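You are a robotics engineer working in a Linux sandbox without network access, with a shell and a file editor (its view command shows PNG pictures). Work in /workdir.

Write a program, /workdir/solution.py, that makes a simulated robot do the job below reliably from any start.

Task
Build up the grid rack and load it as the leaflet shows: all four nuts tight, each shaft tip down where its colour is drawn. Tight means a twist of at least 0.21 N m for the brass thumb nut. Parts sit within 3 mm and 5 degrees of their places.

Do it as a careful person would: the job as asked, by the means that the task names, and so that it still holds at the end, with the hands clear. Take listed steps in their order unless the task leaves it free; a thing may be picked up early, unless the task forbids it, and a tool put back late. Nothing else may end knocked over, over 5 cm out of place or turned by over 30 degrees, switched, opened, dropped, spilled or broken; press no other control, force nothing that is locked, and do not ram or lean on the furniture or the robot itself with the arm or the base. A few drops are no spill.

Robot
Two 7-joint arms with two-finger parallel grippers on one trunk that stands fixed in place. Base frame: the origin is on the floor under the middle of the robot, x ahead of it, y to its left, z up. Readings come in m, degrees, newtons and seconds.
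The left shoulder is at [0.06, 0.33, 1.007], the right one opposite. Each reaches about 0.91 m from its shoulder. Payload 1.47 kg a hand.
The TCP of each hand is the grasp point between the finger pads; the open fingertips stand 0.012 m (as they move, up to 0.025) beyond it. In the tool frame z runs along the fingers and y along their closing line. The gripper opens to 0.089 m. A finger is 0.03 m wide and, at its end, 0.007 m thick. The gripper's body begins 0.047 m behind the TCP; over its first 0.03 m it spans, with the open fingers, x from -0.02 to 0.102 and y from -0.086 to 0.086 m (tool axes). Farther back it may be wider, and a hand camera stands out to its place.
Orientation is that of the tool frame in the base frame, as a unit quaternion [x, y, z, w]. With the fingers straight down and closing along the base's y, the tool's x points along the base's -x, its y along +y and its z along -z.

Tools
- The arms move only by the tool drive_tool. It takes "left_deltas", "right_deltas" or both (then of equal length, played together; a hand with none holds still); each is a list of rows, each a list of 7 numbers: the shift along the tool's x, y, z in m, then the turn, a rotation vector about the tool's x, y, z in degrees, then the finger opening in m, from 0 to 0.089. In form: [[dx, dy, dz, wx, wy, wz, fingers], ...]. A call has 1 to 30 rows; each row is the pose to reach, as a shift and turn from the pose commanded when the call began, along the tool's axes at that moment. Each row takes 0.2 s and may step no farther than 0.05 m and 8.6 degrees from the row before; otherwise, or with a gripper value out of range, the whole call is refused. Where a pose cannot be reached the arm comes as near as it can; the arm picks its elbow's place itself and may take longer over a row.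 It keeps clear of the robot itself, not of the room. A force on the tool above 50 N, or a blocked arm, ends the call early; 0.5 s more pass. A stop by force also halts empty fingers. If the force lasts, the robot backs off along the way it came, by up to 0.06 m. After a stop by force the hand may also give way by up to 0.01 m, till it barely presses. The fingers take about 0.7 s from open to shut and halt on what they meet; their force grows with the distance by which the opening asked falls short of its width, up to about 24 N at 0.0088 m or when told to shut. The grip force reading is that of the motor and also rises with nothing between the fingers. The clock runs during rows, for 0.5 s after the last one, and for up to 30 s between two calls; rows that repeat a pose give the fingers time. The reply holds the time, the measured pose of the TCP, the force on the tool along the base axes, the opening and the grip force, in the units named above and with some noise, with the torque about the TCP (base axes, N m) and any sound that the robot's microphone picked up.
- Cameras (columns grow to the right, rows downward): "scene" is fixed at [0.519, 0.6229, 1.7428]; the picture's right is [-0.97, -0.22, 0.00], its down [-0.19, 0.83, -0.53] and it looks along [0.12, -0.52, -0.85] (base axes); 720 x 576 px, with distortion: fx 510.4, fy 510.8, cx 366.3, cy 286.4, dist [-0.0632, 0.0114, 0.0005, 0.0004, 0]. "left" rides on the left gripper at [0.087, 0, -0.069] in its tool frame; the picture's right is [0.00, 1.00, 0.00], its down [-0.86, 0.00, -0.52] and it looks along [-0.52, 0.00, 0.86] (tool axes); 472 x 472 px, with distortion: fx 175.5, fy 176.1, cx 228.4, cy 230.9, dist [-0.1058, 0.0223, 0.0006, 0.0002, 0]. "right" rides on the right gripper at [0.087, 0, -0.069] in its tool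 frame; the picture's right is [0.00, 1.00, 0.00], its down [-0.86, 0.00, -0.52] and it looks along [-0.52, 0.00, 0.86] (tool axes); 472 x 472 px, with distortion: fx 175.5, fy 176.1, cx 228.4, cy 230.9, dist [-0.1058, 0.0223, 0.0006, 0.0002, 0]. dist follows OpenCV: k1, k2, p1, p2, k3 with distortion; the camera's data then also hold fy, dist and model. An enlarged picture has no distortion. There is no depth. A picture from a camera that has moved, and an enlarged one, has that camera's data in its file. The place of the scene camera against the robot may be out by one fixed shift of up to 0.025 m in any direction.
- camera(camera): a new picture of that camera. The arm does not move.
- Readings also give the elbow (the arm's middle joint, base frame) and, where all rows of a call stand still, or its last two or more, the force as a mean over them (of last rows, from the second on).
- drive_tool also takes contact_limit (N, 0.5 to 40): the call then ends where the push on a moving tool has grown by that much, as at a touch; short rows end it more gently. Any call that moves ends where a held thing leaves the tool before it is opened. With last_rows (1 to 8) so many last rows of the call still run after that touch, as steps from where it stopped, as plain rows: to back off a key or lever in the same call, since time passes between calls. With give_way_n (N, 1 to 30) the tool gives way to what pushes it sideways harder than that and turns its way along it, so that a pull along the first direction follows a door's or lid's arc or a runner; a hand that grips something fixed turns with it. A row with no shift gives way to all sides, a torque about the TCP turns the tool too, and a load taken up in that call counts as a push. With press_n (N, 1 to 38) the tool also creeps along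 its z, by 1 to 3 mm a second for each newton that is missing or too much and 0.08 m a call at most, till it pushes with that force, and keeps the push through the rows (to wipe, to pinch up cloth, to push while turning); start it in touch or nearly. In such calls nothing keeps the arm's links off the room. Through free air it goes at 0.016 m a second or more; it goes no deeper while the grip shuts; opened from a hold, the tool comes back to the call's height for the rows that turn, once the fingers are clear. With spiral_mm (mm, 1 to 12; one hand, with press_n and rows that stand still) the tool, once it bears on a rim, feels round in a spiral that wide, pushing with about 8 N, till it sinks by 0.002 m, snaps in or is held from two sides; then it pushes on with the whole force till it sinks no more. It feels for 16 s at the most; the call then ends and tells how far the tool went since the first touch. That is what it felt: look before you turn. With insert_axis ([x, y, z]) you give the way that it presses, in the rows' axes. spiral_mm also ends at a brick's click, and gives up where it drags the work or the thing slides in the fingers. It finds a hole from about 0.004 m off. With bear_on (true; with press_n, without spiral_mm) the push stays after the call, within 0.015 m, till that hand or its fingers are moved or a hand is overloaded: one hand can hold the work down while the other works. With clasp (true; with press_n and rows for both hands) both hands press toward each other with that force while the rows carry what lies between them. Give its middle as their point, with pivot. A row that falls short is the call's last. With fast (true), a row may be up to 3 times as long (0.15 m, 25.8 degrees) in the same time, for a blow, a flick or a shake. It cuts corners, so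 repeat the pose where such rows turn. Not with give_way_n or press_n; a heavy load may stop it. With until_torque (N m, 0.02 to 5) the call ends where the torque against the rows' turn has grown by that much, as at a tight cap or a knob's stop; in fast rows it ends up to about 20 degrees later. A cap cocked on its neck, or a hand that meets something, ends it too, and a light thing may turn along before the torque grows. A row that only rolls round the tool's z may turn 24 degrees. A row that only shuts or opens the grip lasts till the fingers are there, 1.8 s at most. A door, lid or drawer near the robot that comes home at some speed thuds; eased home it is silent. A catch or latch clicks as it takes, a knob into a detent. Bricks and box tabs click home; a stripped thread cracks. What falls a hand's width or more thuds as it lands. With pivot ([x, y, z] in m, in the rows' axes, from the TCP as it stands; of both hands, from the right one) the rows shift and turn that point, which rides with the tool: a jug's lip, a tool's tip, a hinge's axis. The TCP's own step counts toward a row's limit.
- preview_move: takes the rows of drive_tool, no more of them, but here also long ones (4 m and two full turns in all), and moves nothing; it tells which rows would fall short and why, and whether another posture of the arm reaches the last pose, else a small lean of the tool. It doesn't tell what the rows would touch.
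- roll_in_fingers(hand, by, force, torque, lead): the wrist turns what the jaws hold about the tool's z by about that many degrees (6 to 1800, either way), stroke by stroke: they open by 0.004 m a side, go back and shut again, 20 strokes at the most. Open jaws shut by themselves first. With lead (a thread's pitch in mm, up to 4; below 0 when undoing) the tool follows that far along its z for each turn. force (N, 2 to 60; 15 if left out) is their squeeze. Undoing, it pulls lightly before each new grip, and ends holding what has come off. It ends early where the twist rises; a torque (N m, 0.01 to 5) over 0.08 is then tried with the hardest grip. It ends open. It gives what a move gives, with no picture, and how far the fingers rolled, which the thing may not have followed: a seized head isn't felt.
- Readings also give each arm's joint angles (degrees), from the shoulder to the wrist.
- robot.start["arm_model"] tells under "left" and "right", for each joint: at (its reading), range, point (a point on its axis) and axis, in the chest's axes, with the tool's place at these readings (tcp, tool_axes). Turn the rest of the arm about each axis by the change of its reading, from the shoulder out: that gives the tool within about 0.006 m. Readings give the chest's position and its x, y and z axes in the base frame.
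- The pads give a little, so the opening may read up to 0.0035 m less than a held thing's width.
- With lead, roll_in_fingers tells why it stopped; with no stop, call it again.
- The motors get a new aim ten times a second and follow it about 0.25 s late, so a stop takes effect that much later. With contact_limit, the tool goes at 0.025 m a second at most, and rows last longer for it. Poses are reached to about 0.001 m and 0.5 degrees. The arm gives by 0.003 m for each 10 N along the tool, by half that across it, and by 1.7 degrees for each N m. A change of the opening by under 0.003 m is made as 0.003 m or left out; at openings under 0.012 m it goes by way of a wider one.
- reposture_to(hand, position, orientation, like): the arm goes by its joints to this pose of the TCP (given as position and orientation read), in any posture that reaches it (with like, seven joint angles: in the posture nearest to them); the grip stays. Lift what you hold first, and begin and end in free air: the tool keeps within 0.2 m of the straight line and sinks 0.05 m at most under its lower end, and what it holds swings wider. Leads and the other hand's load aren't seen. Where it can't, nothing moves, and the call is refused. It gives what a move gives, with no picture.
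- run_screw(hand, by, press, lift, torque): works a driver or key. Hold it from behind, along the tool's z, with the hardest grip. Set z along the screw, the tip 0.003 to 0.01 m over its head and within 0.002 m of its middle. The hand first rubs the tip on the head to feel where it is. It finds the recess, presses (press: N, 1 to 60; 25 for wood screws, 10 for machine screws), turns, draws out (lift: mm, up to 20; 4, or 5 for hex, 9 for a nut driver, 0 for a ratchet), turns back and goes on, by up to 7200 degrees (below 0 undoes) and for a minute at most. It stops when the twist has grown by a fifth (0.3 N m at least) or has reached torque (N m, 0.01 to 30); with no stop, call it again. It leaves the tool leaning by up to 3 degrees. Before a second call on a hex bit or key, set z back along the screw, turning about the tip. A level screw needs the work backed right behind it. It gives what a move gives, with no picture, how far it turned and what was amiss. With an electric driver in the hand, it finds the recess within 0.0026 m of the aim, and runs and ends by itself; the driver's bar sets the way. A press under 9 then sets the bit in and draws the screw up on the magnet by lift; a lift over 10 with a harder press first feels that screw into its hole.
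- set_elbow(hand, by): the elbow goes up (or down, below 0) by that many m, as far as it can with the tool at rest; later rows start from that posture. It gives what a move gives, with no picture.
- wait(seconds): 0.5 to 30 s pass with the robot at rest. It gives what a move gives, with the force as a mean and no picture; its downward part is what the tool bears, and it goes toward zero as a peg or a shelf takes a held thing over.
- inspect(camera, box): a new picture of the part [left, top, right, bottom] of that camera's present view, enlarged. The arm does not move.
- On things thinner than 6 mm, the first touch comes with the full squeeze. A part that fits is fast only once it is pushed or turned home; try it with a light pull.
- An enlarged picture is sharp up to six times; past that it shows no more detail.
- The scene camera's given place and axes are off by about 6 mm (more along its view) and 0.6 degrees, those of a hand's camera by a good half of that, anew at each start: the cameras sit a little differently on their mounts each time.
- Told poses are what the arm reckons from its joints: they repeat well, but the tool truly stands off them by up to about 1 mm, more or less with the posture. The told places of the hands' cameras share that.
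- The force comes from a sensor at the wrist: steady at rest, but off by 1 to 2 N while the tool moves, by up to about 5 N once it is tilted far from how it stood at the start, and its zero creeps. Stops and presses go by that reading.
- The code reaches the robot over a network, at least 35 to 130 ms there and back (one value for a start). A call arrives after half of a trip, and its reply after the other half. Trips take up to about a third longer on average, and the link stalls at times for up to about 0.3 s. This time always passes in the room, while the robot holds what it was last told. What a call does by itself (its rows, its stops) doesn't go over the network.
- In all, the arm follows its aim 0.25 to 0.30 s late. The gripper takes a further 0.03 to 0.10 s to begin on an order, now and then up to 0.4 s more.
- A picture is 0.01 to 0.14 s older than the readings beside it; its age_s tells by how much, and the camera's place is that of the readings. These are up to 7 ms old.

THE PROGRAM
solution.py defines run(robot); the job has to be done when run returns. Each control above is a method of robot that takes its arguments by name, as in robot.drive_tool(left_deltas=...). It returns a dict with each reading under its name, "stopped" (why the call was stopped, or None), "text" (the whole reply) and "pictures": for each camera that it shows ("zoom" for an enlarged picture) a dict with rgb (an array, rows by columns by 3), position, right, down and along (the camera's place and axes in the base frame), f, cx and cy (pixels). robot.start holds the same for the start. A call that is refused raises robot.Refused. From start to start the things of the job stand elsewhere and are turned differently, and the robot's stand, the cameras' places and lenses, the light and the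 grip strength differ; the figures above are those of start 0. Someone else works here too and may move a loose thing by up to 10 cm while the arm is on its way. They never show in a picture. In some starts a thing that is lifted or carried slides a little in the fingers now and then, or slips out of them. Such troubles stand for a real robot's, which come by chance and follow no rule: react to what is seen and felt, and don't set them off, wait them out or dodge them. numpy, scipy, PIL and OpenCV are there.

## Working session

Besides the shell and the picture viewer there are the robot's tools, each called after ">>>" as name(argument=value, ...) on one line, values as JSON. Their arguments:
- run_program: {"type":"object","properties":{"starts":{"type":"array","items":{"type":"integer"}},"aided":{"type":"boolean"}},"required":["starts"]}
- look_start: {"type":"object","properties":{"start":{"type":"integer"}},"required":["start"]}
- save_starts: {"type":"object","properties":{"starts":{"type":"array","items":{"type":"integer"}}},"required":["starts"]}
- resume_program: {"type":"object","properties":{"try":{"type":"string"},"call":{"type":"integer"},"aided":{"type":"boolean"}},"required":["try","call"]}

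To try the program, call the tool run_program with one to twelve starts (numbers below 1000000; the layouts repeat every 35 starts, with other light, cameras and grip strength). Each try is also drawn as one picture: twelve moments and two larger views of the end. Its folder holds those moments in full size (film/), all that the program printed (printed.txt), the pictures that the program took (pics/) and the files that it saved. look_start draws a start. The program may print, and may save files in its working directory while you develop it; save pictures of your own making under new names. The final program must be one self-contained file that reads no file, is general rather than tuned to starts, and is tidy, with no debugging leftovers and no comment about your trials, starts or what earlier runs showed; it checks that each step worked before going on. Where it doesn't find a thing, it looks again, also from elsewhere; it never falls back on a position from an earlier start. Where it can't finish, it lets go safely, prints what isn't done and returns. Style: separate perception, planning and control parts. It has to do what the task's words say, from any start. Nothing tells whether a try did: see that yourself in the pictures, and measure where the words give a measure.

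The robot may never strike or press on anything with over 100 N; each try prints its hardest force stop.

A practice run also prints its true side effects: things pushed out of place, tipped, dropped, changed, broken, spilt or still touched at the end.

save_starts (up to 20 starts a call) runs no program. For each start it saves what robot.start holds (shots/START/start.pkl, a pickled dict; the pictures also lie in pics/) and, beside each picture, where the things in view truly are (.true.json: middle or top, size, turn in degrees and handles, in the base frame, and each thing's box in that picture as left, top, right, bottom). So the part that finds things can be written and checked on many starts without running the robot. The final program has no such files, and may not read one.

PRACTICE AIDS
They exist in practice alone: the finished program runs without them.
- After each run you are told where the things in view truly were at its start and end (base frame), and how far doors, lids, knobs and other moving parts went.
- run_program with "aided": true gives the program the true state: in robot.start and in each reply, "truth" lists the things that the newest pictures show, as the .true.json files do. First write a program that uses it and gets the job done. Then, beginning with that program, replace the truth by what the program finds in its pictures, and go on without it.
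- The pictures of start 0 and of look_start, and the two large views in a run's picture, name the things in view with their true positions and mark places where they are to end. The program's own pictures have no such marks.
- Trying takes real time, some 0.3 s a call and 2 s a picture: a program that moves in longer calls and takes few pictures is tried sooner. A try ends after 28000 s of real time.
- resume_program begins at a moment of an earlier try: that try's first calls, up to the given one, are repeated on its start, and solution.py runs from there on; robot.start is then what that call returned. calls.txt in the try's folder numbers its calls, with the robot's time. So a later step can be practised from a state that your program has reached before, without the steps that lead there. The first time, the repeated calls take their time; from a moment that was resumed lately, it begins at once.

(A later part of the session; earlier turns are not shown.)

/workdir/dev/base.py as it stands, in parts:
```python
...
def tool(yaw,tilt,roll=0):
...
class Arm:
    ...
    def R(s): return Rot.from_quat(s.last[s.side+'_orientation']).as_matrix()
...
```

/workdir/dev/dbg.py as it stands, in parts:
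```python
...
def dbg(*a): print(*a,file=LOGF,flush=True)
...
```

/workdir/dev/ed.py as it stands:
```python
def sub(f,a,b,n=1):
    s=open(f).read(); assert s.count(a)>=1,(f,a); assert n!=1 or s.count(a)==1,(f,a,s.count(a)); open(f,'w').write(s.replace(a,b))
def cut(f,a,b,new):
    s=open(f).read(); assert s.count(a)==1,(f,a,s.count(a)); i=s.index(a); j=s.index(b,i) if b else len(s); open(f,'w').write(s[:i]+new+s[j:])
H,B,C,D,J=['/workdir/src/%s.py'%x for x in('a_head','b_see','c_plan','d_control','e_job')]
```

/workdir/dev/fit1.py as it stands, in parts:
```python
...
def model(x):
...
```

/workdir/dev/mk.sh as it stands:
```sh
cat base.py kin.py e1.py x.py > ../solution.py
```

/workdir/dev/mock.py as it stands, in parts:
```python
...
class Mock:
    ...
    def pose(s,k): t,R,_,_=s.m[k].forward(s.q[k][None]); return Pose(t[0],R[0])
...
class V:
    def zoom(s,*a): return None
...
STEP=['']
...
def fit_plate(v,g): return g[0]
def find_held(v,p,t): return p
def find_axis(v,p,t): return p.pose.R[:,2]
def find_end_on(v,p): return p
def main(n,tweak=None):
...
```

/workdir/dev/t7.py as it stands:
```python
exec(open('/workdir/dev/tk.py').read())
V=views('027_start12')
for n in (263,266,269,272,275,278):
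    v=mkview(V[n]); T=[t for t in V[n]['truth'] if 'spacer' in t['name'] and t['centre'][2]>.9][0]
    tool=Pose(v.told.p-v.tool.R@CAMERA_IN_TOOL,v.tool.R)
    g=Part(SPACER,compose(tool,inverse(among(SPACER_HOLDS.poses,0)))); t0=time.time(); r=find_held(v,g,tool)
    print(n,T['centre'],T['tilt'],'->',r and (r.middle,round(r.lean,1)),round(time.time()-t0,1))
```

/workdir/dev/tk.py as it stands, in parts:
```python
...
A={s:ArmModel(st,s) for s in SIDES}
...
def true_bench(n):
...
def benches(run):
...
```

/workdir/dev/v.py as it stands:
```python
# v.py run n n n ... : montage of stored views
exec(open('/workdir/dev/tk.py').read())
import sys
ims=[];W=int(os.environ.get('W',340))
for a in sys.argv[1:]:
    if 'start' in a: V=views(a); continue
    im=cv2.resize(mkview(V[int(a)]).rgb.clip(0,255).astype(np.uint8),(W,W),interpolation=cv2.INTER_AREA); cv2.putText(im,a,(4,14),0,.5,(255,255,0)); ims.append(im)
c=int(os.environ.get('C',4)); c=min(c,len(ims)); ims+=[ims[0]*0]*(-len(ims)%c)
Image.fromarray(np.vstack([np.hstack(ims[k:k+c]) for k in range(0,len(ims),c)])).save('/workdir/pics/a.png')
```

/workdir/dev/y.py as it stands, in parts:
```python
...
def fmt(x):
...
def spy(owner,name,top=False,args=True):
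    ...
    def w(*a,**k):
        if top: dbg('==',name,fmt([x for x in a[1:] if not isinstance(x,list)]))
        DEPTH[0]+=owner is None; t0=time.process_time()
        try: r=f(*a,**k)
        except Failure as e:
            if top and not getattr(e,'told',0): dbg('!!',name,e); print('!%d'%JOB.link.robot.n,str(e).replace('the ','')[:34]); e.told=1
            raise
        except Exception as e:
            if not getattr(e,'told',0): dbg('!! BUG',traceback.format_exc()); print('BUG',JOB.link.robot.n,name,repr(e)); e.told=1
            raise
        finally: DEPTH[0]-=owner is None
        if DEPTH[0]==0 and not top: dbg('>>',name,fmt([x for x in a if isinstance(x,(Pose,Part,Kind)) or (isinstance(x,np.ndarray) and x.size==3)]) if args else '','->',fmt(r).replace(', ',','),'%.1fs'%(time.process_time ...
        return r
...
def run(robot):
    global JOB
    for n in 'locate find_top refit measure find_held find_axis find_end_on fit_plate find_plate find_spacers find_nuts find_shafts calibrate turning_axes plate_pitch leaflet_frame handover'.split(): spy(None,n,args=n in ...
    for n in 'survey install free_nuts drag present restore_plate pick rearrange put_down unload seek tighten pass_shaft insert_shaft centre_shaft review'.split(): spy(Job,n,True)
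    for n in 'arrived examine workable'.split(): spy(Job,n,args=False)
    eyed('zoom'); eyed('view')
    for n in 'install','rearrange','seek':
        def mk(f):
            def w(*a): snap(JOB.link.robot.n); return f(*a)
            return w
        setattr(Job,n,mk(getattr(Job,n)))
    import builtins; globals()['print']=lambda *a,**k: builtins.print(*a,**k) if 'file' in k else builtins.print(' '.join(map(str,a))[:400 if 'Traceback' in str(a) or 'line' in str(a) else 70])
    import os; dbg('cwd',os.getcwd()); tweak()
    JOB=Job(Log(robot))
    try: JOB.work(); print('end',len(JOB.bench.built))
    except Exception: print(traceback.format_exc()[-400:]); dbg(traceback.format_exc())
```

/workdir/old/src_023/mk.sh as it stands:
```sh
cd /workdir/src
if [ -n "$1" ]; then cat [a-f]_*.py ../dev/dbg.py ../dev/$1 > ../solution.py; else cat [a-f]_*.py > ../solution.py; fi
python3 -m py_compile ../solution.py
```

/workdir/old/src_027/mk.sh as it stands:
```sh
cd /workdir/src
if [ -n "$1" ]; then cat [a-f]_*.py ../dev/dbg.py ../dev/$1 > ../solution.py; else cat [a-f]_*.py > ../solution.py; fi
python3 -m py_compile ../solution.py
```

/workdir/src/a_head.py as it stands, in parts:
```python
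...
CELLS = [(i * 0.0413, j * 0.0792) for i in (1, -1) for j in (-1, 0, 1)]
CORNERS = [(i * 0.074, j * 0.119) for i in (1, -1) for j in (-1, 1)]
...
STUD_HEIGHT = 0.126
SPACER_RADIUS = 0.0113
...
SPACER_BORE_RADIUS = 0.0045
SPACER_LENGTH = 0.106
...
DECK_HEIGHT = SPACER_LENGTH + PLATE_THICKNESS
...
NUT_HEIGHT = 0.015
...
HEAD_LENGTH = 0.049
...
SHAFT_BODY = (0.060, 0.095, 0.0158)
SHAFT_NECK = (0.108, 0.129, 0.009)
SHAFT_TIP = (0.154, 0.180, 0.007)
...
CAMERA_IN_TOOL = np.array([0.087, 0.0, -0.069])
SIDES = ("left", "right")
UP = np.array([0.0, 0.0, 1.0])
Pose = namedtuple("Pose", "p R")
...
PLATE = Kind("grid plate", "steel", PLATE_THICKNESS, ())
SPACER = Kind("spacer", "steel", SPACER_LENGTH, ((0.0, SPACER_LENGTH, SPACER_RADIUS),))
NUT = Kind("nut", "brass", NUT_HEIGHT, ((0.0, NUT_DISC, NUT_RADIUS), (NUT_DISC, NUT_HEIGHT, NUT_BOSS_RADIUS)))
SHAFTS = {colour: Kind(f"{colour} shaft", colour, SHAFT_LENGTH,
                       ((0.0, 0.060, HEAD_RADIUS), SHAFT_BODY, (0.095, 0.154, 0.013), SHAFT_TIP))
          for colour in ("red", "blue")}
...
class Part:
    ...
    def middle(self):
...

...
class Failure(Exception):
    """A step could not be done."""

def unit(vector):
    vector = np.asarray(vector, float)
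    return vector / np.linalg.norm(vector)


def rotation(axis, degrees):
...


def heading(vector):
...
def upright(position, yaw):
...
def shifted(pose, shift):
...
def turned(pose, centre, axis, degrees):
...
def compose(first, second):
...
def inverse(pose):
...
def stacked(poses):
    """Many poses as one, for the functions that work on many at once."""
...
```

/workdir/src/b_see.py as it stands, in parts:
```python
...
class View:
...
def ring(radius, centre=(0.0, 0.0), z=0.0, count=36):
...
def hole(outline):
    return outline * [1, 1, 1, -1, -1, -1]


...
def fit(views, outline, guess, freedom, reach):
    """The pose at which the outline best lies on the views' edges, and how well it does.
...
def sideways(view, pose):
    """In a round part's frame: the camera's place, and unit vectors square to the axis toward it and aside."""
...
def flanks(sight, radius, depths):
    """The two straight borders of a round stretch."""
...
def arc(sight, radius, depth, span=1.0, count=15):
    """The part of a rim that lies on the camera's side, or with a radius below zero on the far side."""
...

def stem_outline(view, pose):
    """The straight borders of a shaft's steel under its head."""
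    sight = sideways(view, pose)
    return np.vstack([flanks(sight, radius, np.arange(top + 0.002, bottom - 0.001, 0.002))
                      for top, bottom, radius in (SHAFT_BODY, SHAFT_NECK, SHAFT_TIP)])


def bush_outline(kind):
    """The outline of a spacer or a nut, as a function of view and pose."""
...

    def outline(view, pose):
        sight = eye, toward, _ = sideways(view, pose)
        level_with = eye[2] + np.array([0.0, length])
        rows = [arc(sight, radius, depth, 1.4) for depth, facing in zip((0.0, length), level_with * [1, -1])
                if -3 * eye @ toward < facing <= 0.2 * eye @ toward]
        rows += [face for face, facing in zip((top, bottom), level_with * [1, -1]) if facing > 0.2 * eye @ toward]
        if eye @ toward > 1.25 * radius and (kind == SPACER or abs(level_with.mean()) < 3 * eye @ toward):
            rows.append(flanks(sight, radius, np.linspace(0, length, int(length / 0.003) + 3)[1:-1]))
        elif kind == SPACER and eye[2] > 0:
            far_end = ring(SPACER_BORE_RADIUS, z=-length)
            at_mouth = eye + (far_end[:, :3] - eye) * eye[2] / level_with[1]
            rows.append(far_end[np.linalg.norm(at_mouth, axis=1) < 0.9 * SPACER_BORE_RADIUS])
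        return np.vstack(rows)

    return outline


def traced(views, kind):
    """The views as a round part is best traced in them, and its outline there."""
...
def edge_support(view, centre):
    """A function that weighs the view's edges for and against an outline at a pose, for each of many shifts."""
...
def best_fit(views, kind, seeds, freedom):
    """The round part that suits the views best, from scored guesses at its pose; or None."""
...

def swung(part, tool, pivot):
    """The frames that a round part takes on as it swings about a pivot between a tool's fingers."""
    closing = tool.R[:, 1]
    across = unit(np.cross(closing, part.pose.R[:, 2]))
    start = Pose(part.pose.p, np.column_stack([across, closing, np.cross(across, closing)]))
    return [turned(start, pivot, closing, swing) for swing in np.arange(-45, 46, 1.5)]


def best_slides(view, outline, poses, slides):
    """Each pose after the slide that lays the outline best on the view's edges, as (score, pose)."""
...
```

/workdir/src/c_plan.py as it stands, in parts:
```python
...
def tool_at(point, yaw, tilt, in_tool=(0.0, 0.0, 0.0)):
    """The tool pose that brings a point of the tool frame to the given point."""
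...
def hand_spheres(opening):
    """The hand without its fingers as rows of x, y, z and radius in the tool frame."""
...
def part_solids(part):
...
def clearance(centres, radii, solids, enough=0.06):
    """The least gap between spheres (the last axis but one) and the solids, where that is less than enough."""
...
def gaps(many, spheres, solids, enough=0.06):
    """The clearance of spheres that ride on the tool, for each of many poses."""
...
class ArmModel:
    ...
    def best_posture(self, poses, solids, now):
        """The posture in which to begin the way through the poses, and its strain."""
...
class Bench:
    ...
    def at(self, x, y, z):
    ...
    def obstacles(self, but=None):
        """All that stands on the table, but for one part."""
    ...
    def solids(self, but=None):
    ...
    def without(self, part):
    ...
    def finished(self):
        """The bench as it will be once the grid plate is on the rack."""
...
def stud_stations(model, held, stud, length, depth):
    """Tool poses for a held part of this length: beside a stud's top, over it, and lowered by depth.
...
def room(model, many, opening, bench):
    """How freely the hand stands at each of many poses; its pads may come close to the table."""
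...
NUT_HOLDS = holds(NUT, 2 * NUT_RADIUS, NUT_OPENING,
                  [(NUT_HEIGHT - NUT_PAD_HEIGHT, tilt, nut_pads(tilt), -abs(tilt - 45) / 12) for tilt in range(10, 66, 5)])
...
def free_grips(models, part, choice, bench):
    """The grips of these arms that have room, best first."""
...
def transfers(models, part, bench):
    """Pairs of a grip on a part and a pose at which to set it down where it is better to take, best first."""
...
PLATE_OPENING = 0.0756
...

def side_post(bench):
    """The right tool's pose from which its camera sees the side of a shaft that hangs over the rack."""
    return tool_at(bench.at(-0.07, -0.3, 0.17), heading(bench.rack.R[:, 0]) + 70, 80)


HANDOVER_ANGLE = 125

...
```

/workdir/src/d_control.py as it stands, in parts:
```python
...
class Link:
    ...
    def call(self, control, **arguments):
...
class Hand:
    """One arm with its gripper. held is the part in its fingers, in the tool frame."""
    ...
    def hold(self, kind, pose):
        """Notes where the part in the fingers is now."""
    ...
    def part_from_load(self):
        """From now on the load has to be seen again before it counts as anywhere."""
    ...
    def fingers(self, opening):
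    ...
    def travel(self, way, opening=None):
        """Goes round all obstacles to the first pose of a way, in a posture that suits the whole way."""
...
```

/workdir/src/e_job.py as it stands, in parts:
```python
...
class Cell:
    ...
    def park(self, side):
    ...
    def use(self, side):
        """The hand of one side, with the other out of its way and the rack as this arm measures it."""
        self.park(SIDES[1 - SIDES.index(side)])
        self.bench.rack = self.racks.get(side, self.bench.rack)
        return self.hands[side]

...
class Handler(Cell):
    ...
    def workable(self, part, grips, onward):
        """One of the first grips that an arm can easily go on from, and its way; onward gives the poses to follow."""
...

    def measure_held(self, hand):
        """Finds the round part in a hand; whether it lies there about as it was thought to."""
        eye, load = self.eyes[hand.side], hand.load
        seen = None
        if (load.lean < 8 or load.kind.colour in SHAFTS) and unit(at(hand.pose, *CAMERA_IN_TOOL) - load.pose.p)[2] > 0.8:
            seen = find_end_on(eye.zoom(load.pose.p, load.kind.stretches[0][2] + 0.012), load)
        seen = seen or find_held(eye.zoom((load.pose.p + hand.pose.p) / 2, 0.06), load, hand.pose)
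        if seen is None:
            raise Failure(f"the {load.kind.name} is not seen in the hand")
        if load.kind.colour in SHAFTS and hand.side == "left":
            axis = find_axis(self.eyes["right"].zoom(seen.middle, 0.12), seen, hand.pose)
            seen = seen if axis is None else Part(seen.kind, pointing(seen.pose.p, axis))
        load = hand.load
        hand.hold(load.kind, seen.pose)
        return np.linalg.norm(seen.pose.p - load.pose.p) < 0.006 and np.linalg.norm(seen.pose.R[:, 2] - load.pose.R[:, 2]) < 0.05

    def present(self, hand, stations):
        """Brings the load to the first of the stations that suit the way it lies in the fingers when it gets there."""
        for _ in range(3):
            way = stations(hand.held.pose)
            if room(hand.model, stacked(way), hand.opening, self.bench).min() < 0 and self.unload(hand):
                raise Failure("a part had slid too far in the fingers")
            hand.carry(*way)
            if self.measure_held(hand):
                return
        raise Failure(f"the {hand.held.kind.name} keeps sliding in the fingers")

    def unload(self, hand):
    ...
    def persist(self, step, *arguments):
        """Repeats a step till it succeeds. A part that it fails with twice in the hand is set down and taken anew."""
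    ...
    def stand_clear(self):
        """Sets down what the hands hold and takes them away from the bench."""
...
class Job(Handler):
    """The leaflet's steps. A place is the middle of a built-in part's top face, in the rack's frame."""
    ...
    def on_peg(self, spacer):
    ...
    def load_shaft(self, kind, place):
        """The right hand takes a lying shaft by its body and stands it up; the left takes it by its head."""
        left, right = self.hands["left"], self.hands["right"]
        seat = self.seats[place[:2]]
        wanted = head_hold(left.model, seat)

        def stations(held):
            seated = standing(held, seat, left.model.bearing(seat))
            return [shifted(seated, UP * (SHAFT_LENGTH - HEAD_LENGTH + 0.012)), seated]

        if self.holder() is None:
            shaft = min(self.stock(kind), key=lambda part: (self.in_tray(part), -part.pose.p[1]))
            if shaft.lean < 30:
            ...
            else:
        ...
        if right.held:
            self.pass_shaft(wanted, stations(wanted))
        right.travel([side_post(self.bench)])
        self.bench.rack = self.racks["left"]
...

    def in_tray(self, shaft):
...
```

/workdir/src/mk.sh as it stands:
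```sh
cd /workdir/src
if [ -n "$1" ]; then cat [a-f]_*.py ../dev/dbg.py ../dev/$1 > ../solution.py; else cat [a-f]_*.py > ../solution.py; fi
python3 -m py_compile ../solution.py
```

```bash
cd /workdir; cat > dev/t11.py <<'E'
# nuts behind the rack at random places: can they be freed?
import sys; seeds=list(map(int,sys.argv[1:])); __name__='x'
exec(open('/workdir/dev/mock.py').read())
for seed in seeds:
    r=np.random.default_rng(seed); n=int(r.choice([0,0,0,5,5,8,15,9,1]))
    b=true_bench(n)
    while True:
        xy=np.array([r.uniform(.108,.19),r.uniform(-.22,.24)]); p=b.at(*xy,-.025)
        if min(np.hypot(*(p-m.shoulder)[:2]) for m in M)<.855 and clearance((p-UP*.007)[None],.014,b.obstacles())>.003: break
    def tw(J):
        nuts=[q for q in J.bench.loose if q.kind==NUT]
        for q in nuts:
            if q.pose.p[0]>J.bench.rack.p[0]: J.bench.loose.remove(q)
        J.bench.loose.insert(0,Part(NUT,upright(p,0)))
        def last():
            f=J.bench.finished(); nut=[q for q in J.bench.loose if q.kind==NUT][0]; keep=J.bench; J.bench=f; ok=[]
            for c in CORNERS:
                g,_=J.workable(nut,free_grips(J.models,nut,NUT_HOLDS,f),lambda g:stud_stations(J.hands[g.side].model,g.held,f.at(*c,STUD_HEIGHT),NUT_HEIGHT,.012)); ok.append(g.side[0] if g else '-')
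            J.bench=keep; print('   end',((nut.pose.p-f.rack.p)[:2]*1e3).round(),'grips',''.join(ok))
        J.steps=lambda:[('s',None,()),('free',J.free_nuts,()),('last',last,())]
    print('seed',seed,(xy*1e3).round(),end=' '); main(n,tw); sys.stdout.flush()
E
export OMP_NUM_THREADS=1 OPENBLAS_NUM_THREADS=1; nohup python3 dev/t11.py $(seq 1 45) > /tmp/t11.out 2>&1 &
sleep 1; cd /workdir; python3 dev/t7.py; W=300 C=3 python3 dev/v.py 027_start12 263 266 269 272 275 278
```

```text
263 [0.602, 0.21, 0.978] 17 -> (array([0.631 , 0.2019, 0.9793]), np.float64(17.0)) 7.4
266 [0.597, 0.211, 0.982] 21 -> (array([0.5966, 0.2107, 0.9752]), np.float64(20.9)) 6.9
269 [0.593, 0.21, 0.981] 25 -> (array([0.5969, 0.2079, 0.9687]), np.float64(17.7)) 7.1
272 [0.601, 0.209, 0.98] 17 -> (array([0.6294, 0.2014, 0.9812]), np.float64(16.1)) 7.0
275 [0.606, 0.208, 0.978] 10 -> (array([0.6106, 0.2065, 0.9771]), np.float64(4.9)) 6.8
278 [0.611, 0.207, 0.976] 4 -> (array([0.6112, 0.2064, 0.9769]), np.float64(3.9)) 8.3
```

View /workdir/pics/a.png

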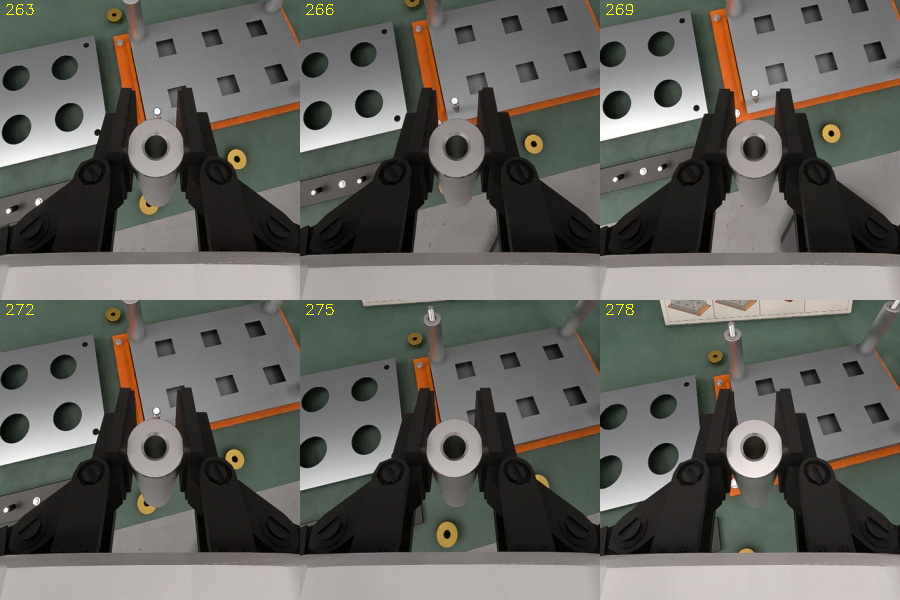

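```bash
cd /workdir; cat > /tmp/e.py <<'E'
exec(open('/workdir/dev/ed.py').read())
cut(B,"    def outline(view, pose):\n        sight = eye, toward, _ = sideways(view, pose)\n        level_with","    return outline\n",'''    def outline(view, pose):
        sight = eye, toward, _ = sideways(view, pose)
        aside, level_with = eye @ toward, eye[2] + np.array([0.0, length])
        facing = level_with * [1, -1] > 0.2 * aside
        rows = [face for face, shown in zip((top, bottom), facing) if shown]
        slant = aside / np.hypot(aside, level_with.mean())
        if aside > 1.25 * radius and slant * length > 0.0025:
            rows.append(flanks(sight, radius, np.linspace(0, length, int(slant * length / 0.003) + 3)[1:-1]))
            span = min(1.4, np.arccos(radius / aside))
            rows += [arc(sight, radius, depth, span, 19) for depth, shown in zip((0.0, length), facing) if not shown]
        elif kind == SPACER and eye[2] > 0:
            far_end = ring(SPACER_BORE_RADIUS, z=-length)
            at_mouth = eye + (far_end[:, :3] - eye) * eye[2] / level_with[1]
            rows.append(far_end[np.linalg.norm(at_mouth, axis=1) < 0.9 * SPACER_BORE_RADIUS])
        return np.vstack(rows or [top])

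''')
E
python3 /tmp/e.py; sed -n '/^def bush_outline/,/^def traced/p' src/b_see.py; cat >> dev/t7.py <<'E'
    if n in (263,269,275):
        steps = np.arange(-0.018, 0.0181, 0.001); slides = np.array(list(itertools.product(steps, (-0.001, 0.0, 0.001), steps))) @ tool.R.T
        S=best_slides(v,bush_outline(SPACER),swung(g,tool,tool.p),slides); print([round(s) for s,_ in S])
E
OMP_NUM_THREADS=1 python3 dev/t7.py
```

```text
def bush_outline(kind):
    """The outline of a spacer or a nut, as a function of view and pose."""
    _, length, radius = kind.stretches[0]
    top = NUT_OUTLINE if kind == NUT else SPACER_OUTLINE
    bottom = top - [0, 0, kind.length, 0, 0, 0]
    if kind == NUT:
        bottom = np.vstack([ring(radius, z=-length), ring(NUT_BOSS_RADIUS, z=-kind.length, count=24), bottom[36:]])

    def outline(view, pose):
        sight = eye, toward, _ = sideways(view, pose)
        aside, level_with = eye @ toward, eye[2] + np.array([0.0, length])
        facing = level_with * [1, -1] > 0.2 * aside
        rows = [face for face, shown in zip((top, bottom), facing) if shown]
        slant = aside / np.hypot(aside, level_with.mean())
        if aside > 1.25 * radius and slant * length > 0.0025:
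            rows.append(flanks(sight, radius, np.linspace(0, length, int(slant * length / 0.003) + 3)[1:-1]))
            span = min(1.4, np.arccos(radius / aside))
            rows += [arc(sight, radius, depth, span, 19) for depth, shown in zip((0.0, length), facing) if not shown]
        elif kind == SPACER and eye[2] > 0:
            far_end = ring(SPACER_BORE_RADIUS, z=-length)
            at_mouth = eye + (far_end[:, :3] - eye) * eye[2] / level_with[1]
            rows.append(far_end[np.linalg.norm(at_mouth, axis=1) < 0.9 * SPACER_BORE_RADIUS])
        return np.vstack(rows or [top])

    return outline


def traced(views, kind):
263 [0.602, 0.21, 0.978] 17 -> (array([0.6188, 0.2047, 0.9753]), np.float64(2.7)) 7.0
[19, 20, 21, 23, 28, 32, 35, 38, 40, 42, 41, 38, 40, 46, 53, 56, 56, 53, 52, 50, 45, 41, 42, 49, 59, 47, 45, 34, 39, 54, 55, 41, 40, 48, 52, 49, 43, 43, 51, 54, 53, 54, 54, 56, 55, 53, 52, 51, 49, 49, 48, 48, 48, 45, 42, 38, 38, 41, 43, 41, 38]
266 [0.597, 0.211, 0.982] 21 -> (array([0.5962, 0.2096, 0.9783]), np.float64(21.7)) 6.2
269 [0.593, 0.21, 0.981] 25 -> (array([0.5931, 0.2087, 0.9807]), np.float64(24.9)) 6.0
[28, 30, 31, 31, 32, 34, 41, 44, 46, 47, 46, 42, 43, 44, 44, 46, 48, 51, 53, 51, 49, 45, 43, 48, 59, 48, 47, 37, 40, 50, 53, 44, 41, 49, 63, 59, 54, 48, 44, 42, 40, 40, 39, 44, 49, 50, 52, 54, 55, 56, 56, 55, 52, 49, 48, 46, 44, 41, 39, 37, 34]
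272 [0.601, 0.209, 0.98] 17 -> (array([0.5974, 0.2086, 0.9837]), np.float64(20.7)) 6.0
275 [0.606, 0.208, 0.978] 10 -> (array([0.6062, 0.2074, 0.9795]), np.float64(9.7)) 4.6
[25, 27, 29, 30, 33, 38, 42, 46, 51, 53, 53, 50, 43, 36, 41, 45, 51, 57, 57, 54, 45, 45, 47, 55, 63, 49, 47, 37, 45, 58, 58, 44, 43, 51, 64, 63, 57, 52, 50, 48, 47, 47, 48, 50, 51, 52, 51, 49, 45, 44, 47, 49, 50, 48, 47, 48, 47, 44, 40, 36, 34]
278 [0.611, 0.207, 0.976] 4 -> (array([0.629 , 0.2024, 0.9774]), np.float64(15.9)) 3.8
```

```bash
cd /workdir; cat > /tmp/e.py <<'E'
exec(open('/workdir/dev/ed.py').read())
cut(B,"def stem_outline(view, pose):","def bush_outline",'''def stem_outline(kind, view, pose):
    """The straight borders of a hanging shaft's or spacer's steel, well under its top."""
    stretches = [(0.03, SPACER_LENGTH, SPACER_RADIUS)] if kind == SPACER else [SHAFT_BODY, SHAFT_NECK, SHAFT_TIP]
    return np.vstack([flanks(sideways(view, pose), radius, np.arange(top + 0.002, bottom - 0.001, 0.002))
                      for top, bottom, radius in stretches])


''')
s=open(B).read(); i=s.index("def swung(part")
s=s[:i]+'''def swung(part, tool, reach):
    """The frames that a round part takes on as it swings up to this far between a tool's fingers."""
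    closing = tool.R[:, 1]
    across = unit(np.cross(closing, part.pose.R[:, 2]))
    start = Pose(part.pose.p, np.column_stack([across, closing, np.cross(across, closing)]))
    return [turned(start, tool.p, closing, swing) for swing in np.arange(-reach, reach + 0.1, 1.5)]


def best_slides(view, outline, poses, slides):
    """Each pose after the slide that lays the outline best on the view's edges, as (score, pose)."""
    support = edge_support(view, poses[0].p)
    scores = [support(outline(view, pose), pose, slides) for pose in poses]
    return [(score.max(), shifted(pose, slides[score.argmax()])) for pose, score in zip(poses, scores)]


def find_held(view, part, tool, reach):
    """A round part that may have slid between the fingers of a tool, and swung up to this far; or None."""
    (tinted,), outline = traced([view], part.kind)
    steps = np.arange(-0.018, 0.0181, 0.001)
    slides = np.array(list(itertools.product(steps, (-0.001, 0.0, 0.001), steps))) @ tool.R.T
    seeds = best_slides(tinted, outline, swung(part, tool, reach)[::2], slides)
    return best_fit([view], part.kind, seeds, (0.006, 0.003, 0.006, 0, min(8, reach), 0))


def find_swung(view, part, tool):
    """A shaft or spacer that hangs in a tool's fingers, swung as a view from the side shows it; or None."""
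    outline, poses = functools.partial(stem_outline, part.kind), swung(part, tool, 45)
    slides = np.outer(np.arange(-0.009, 0.0091, 0.0005), np.cross(tool.R[:, 1], UP))
    _, seed = max(best_slides(view, outline, poses, slides), key=lambda seed: seed[0])
    pose, quality = fit([view], outline, seed, (0.003, 0, 0, 0, 2, 0), 0.0015)
    return Part(part.kind, pose) if quality > 0.35 else None
'''
open(B,'w').write(s)
cut(C,"def side_post(bench):","HANDOVER_ANGLE",'''def side_post(model, bench):
    """The tool pose from which an arm's camera sees the side of a part that hangs over the rack."""
    aside = np.sign(model.shoulder[1])
    return tool_at(bench.at(-0.07, aside * 0.3, 0.17), heading(bench.rack.R[:, 0]) - aside * 70, 80)


''')
cut(J,"    def measure_held(self, hand):","    def present(",'''    def measure_held(self, hand):
        """Finds the round part in a hand; whether it lies there about as it was thought to."""
        eye, load, kind = self.eyes[hand.side], hand.load, hand.held.kind
        from_above = unit(at(hand.pose, *CAMERA_IN_TOOL) - load.pose.p)[2] > 0.8
        seen = None
        if from_above and load.lean < 8 and kind in (NUT, SPACER):
            seen = find_end_on(eye.zoom(load.pose.p, kind.stretches[0][2] + 0.012), load)
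        if seen is None and kind != NUT and np.linalg.norm(hand.held.pose.p) < 0.04:
            load = self.from_the_side(hand)
            seen = load and find_held(eye.zoom(load.pose.p, kind.stretches[0][2] + 0.025), load, hand.pose, 0)
        elif seen is None:
            seen = find_held(eye.zoom((load.pose.p + hand.pose.p) / 2, 0.06), load, hand.pose, 45)
        if seen is None:
            raise Failure(f"the {kind.name} is not seen in the hand")
        load = hand.load
        hand.hold(kind, seen.pose)
        return np.linalg.norm(seen.pose.p - load.pose.p) < 0.006 and np.linalg.norm(seen.pose.R[:, 2] - load.pose.R[:, 2]) < 0.05

    def from_the_side(self, hand):
        """The part that hangs in a hand, swung as the other hand's camera sees it; or None."""
        other = self.hands[opposite(hand.side)]
        post = side_post(other.model, self.bench)
        if np.linalg.norm(other.pose.p - post.p) > 0.02:
            other.travel([post])
        return find_swung(self.eyes[other.side].zoom(hand.load.middle, 0.6 * hand.held.kind.length + 0.01), hand.load, hand.pose)

''')
sub(J,"self.park(SIDES[1 - SIDES.index(side)])","self.park(opposite(side))")
sub(J,"right.travel([side_post(self.bench)])","right.travel([side_post(right.model, self.bench)])")
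sub(H,"def unit(vector):",'''def opposite(side):
    return SIDES[1 - SIDES.index(side)]


def unit(vector):''')
E
python3 /tmp/e.py; cat /tmp/t11.out
```

```text
seed 1 [143. 161.] start 5 [0.72 0.03 0.78]
   end [143. 161.] grips llll
   done t=0 repostures 0 flipped [] picks  cpu 2
seed 2 [132. 155.] start 9 [0.77 0.08 0.78]
   drag left 0.02 [-0.003  0.02   0.   ] 0.0196
   found nut [ 0.129  0.174 -0.025] lean 0
   end [129. 174.] grips llll
   done t=58 repostures 4 flipped [] picks  cpu 34
seed 3 [127. 149.] start 9 [0.77 0.08 0.78]
   drag left 0.02 [-0.003  0.02   0.   ] 0.0194
   found nut [ 0.124  0.168 -0.025] lean 0
   end [124. 168.] grips llll
   done t=54 repostures 3 flipped [] picks  cpu 37
seed 4 [150. 229.] start 15 [0.72 0.13 0.78]
   end [150. 229.] grips llll
   done t=0 repostures 0 flipped [] picks  cpu 2
seed 5 [174.  17.] start 15 [0.72 0.13 0.78]
   found nut [-0.145  0.128 -0.025] lean 0
   end [-145.  128.] grips llll
   done t=56 repostures 3 flipped ['free'] picks l cpu 8
seed 6 [136. -50.] start 5 [0.72 0.03 0.78]
   drag left 0.02 [-0.012  0.069  0.   ] 0.0106
   found nut [ 0.124  0.019 -0.025] lean 0
   found nut [-0.145 -0.128 -0.025] lean 0
   end [-145. -128.] grips rrrr
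   done t=128 repostures 7 flipped [] picks l cpu 33
seed 7 [108. 162.] start 1 [ 0.77 -0.02  0.78]
   drag left 0.02 [0.015 0.013 0.   ] 0.0196
   found nut [ 0.124  0.175 -0.025] lean 0
   end [124. 175.] grips llll
   done t=36 repostures 1 flipped [] picks  cpu 31
seed 8 [173. 180.] start 15 [0.72 0.13 0.78]
   end [173. 180.] grips llll
   done t=0 repostures 0 flipped [] picks  cpu 1
```

```bash
cd /workdir; cat > /tmp/e.py <<'E'
exec(open('/workdir/dev/ed.py').read())
cut(J,"    def measure_held(self, hand):","    def from_the_side(",'''    def measure_held(self, hand):
        """Finds the round part in a hand; whether it lies there about as it was thought to."""
        eye, kind = self.eyes[hand.side], hand.held.kind

        def end_on(part):
            if unit(at(hand.pose, *CAMERA_IN_TOOL) - part.pose.p)[2] < 0.8 or part.lean > 15:
                return None
            return find_end_on(eye.zoom(part.pose.p, kind.stretches[0][2] + 0.012), part)

        seen = None if kind.colour in SHAFTS else end_on(hand.load)
        if seen is None:
            swung_part = self.from_the_side(hand) if kind != NUT and np.linalg.norm(hand.held.pose.p) < 0.04 else None
            guess = swung_part or hand.load
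            seen = end_on(guess) if kind.colour in SHAFTS else None
            seen = seen or find_held(eye.zoom((guess.pose.p + hand.pose.p) / 2, 0.06), guess, hand.pose, 0 if swung_part else 45)
        if seen is None:
            raise Failure(f"the {kind.name} is not seen in the hand")
        thought = hand.load.pose
        hand.hold(kind, seen.pose)
        return np.linalg.norm(seen.pose.p - thought.p) < 0.006 and np.linalg.norm(seen.pose.R[:, 2] - thought.R[:, 2]) < 0.05

''')
E
python3 /tmp/e.py; sed -i 's/^def find_held(v,p,t): return p/def find_held(v,p,t,r): return p/; s/^def find_axis.*/def find_swung(v,p,t): return p/' dev/mock.py; sed -i 's/find_held find_axis/find_held find_swung/' dev/y.py
cat > dev/t12.py <<'E'
exec(open('/workdir/dev/tk.py').read())
for run in ('027_start0','027_start12'):
    Bs=benches(run); n=max(Bs); b=Bs[n]; print(run,n,[(p.kind.name,p.middle.round(3),p.pose.R[:,2].round(2)) for p in b.loose[:2]],len(b.built))
    p=b.loose[0]; t0=time.time(); T=transfers(M,p,b); print(len(T),time.time()-t0)
    k=0
    for g,d in T[:60]:
        c=A[g.side].best_posture([g.approach,g.pose,g.approach,shifted(d,UP*.1),d],b.solids(p),A[g.side].zero)[1]
        if c<60: print('  ',g.side,g.pose.p.round(3),g.pose.R[:,2].round(2),'sp %.1f'%(g.space*1e3),'held',g.held.p.round(3),round(c,1)); k+=1
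        if k>3: break
E
OMP_NUM_THREADS=1 python3 dev/t12.py
```

```text
027_start0 675 [('red shaft', array([ 0.813, -0.008,  0.905]), array([-0.96,  0.26,  0.08])), ('blue shaft', array([ 0.66 , -0.196,  0.78 ]), array([ 1., -0.,  0.]))] 9
56 1.3255746364593506
   right [0.742 0.011 0.925] [ 0.41 -0.11 -0.9 ] sp 10.9 held [-0.019  0.     0.004] 2.3
   right [0.742 0.011 0.925] [ 0.41 -0.11 -0.9 ] sp 11.0 held [-0.019  0.     0.004] 2.0
   left [0.742 0.011 0.925] [ 0.41 -0.11 -0.9 ] sp 11.0 held [-0.019  0.     0.004] 1.9
   left [0.742 0.011 0.925] [ 0.41 -0.11 -0.9 ] sp 11.0 held [-0.019  0.     0.004] 1.7
027_start12 1017 [('red shaft', array([ 0.724, -0.201,  0.775]), array([ 1.  ,  0.06, -0.04]))] 14
146 2.058084011077881
   right [ 0.707 -0.202  0.785] [ 0.68  0.04 -0.73] sp 12.6 held [0.069 0.    0.082] 4.2
   right [ 0.715 -0.201  0.788] [ 0.68  0.04 -0.73] sp 10.7 held [0.062 0.    0.08 ] 4.1
   right [ 0.707 -0.202  0.785] [ 0.68  0.04 -0.73] sp 12.6 held [0.069 0.    0.082] 4.4
   right [ 0.707 -0.2    0.785] [ 0.69 -0.08 -0.72] sp 11.7 held [0.069 0.    0.082] 4.4
```

```bash
cd /workdir; cat > dev/zi.py <<'E'
# fault injection; k = start//35: 0 none; k%4==1 swings only; 2 drops; 3 both; k%4==0 quick without faults
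def tweak():
    import os,builtins
    n=int(os.getcwd().split('start')[-1]); k=n//35; rng=np.random.default_rng(n)
    if not k: return
    P_SW=(0,.7,0,.3)[k%4]; P_DR=(0,0,.8,.5)[k%4]; used=set(); STEP=['']
    def quick(s,place):
        s.use('left')
    Job.tighten=quick
    def swing(kind):
        top={'spacer':25,'nut':12,'grid plate':7}.get(kind.name,8); return rng.choice([-1,1])*rng.uniform(2,top)
    pk=Job.pick
    def pick(s,part,grip,way):
        if (STEP[0],'sw') in used or rng.random()>=P_SW or part.kind==PLATE or part.kind==NUT: return pk(s,part,grip,way)
        th=swing(part.kind); R=rotation([0,1,0],th)
        if part.kind==SPACER and (part.lean>5 or not s.on_peg(part)): return pk(s,part,grip,way)
        if part.kind.colour in SHAFTS and not s.in_tray(part): return pk(s,part,grip,way)
        g=grip._replace(pose=Pose(grip.pose.p,grip.pose.R@R),approach=Pose(grip.approach.p,grip.approach.R@R)); g=g._replace(held=compose(inverse(g.pose),part.pose))
        m=s.hands[g.side].model
        if room(m,stacked([g.pose,g.approach]),g.opening,s.bench.without(part)).min()<.001 or gaps(stacked([g.pose]),hand_spheres(g.width),part_solids(part))[0]<.001: return pk(s,part,grip,way)
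        used.add((STEP[0],'sw')); dbg('** swing',th); h=pk(s,part,g,[g.approach,g.pose,*way[2:]]); dbg('** true held',fmt(h.held)); h.held=Part(part.kind,grip.held); return h
    Job.pick=pick
    ps=Job.pass_shaft
    def pass_shaft(s,wanted,onward):
        if rng.random()>=P_SW: return ps(s,wanted,onward)
        th=rng.choice([-1,1])*rng.uniform(1,7); w=compose(Pose(np.zeros(3),rotation([0,1,0],th)),wanted); dbg('** swing left',th)
        if gaps(stacked([inverse(w)]),hand_spheres(.044),part_solids(Part(SHAFTS['red'],upright([0,0,0],0))))[0]<.001: w=compose(Pose(np.zeros(3),rotation([0,1,0],-th)),wanted)
        ps(s,w,onward); h=s.hands['left']; dbg('** true held',fmt(h.held)); h.held=Part(h.held.kind,wanted)
    Job.pass_shaft=pass_shaft
    dr=Hand.drive; cnt={}
    def drive(h,steps,**o):
        if not h.held: cnt.pop(h.side,None); return dr(h,steps,**o)
        if h.side not in cnt:
            sh=h.held.kind.colour in SHAFTS; p=P_DR*(.6 if sh and h.side=='right' else .6 if h.held.kind in(NUT,PLATE) else 1)
            cnt[h.side]=int(rng.integers(2,32 if sh and h.side=='left' else 42)) if rng.random()<p and (STEP[0],'dr') not in used else 10**6
        if o or len(steps)<3 or steps[-1][1]>0: return dr(h,steps,**o)
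        if cnt[h.side]>=len(steps): cnt[h.side]-=len(steps); return dr(h,steps,**o)
        i=cnt[h.side]; cnt[h.side]=10**6; used.add((STEP[0],'dr')); pl=h.held.kind==PLATE
        w=PLATE_OPENING if pl else min(.089,h.opening+.012); rest=[p for p,_ in (steps[i:]+[steps[-1]]*3)[:3]]
        dbg('** drop at row',i); held=h.held; h.held=None
        for f in range(0,i,20):
            if i-f<=20: dr(h,steps[f:i]+[(p,w) for p in rest])
            else: dr(h,steps[f:f+20])
        if not i: dr(h,[(p,w) for p in rest])
        h.held=held; h.link.call('wait',seconds=.5)
        if pl: h.aim=h.pose; h.part_from_load(); raise Failure('the grid plate slipped out (inj)')
        return dr(h,[(h.aim,0.0)])
    Hand.drive=drive
    def work(s):
        for name,step,arguments in s.steps():
            STEP[0]=name; dbg('#### STEP',name)
            try: s.persist(step,*arguments)
            except Failure as f:
                builtins.print('GAVE UP',s.link.robot.n,name,str(f)[:60]); dbg('GAVE UP',name,f); s.bench.lost.clear()
                if 'find the' in name or 'plate' in name: break
                if 'measure the' in name: s.seats={c:s.bench.at(*c,DECK_HEIGHT+HEAD_LENGTH) for c in CELLS}
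                s.stand_clear()
        s.stand_clear()
    Job.work=work
E
python3 - <<'E'
s=open('/workdir/dev/y.py').read()
s=s.replace("print('!%d'%JOB.link.robot.n,str(e).replace('the ','')[:34]); e.told=1","e.told=1")
open('/workdir/dev/y.py','w').write(s)
E
cat dev/y.py dev/zi.py > dev/z.py; sh src/mk.sh z.py; cat /tmp/t11.out | grep -v "found\|done" | paste -sd' ' | sed 's/seed/\nseed/g' | cut -c1-220; OMP_NUM_THREADS=1 python3 dev/mock.py 0
```

```text
seed 1 [143. 161.] start 5 [0.72 0.03 0.78]    end [143. 161.] grips llll 
seed 2 [132. 155.] start 9 [0.77 0.08 0.78]    drag left 0.02 [-0.003  0.02   0.   ] 0.0196    end [129. 174.] grips llll 
seed 3 [127. 149.] start 9 [0.77 0.08 0.78]    drag left 0.02 [-0.003  0.02   0.   ] 0.0194    end [124. 168.] grips llll 
seed 4 [150. 229.] start 15 [0.72 0.13 0.78]    end [150. 229.] grips llll 
seed 5 [174.  17.] start 15 [0.72 0.13 0.78]    end [-145.  128.] grips llll 
seed 6 [136. -50.] start 5 [0.72 0.03 0.78]    drag left 0.02 [-0.012  0.069  0.   ] 0.0106    end [-145. -128.] grips rrrr 
seed 7 [108. 162.] start 1 [ 0.77 -0.02  0.78]    drag left 0.02 [0.015 0.013 0.   ] 0.0196    end [124. 175.] grips llll 
seed 8 [173. 180.] start 15 [0.72 0.13 0.78]    end [173. 180.] grips llll
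start 0 [0.72 0.08 0.78]
   done t=935 repostures 28 flipped [] picks lllllrlrlrrrrrr cpu 38
```

```bash
cd /workdir; tail -5 /tmp/t11.out; ps aux | grep t11 | head -3
```

```text
   done t=0 repostures 0 flipped [] picks  cpu 2
seed 11 [149.  57.] start 0 [0.72 0.08 0.78]
   found nut [-0.145 -0.    -0.025] lean 0
   end [-145.   -0.] grips llll
   done t=65 repostures 4 flipped [] picks l cpu 5
agent     8415  0.0  0.0   4320  2656 ?        S    14:40   0:00 grep t11
```

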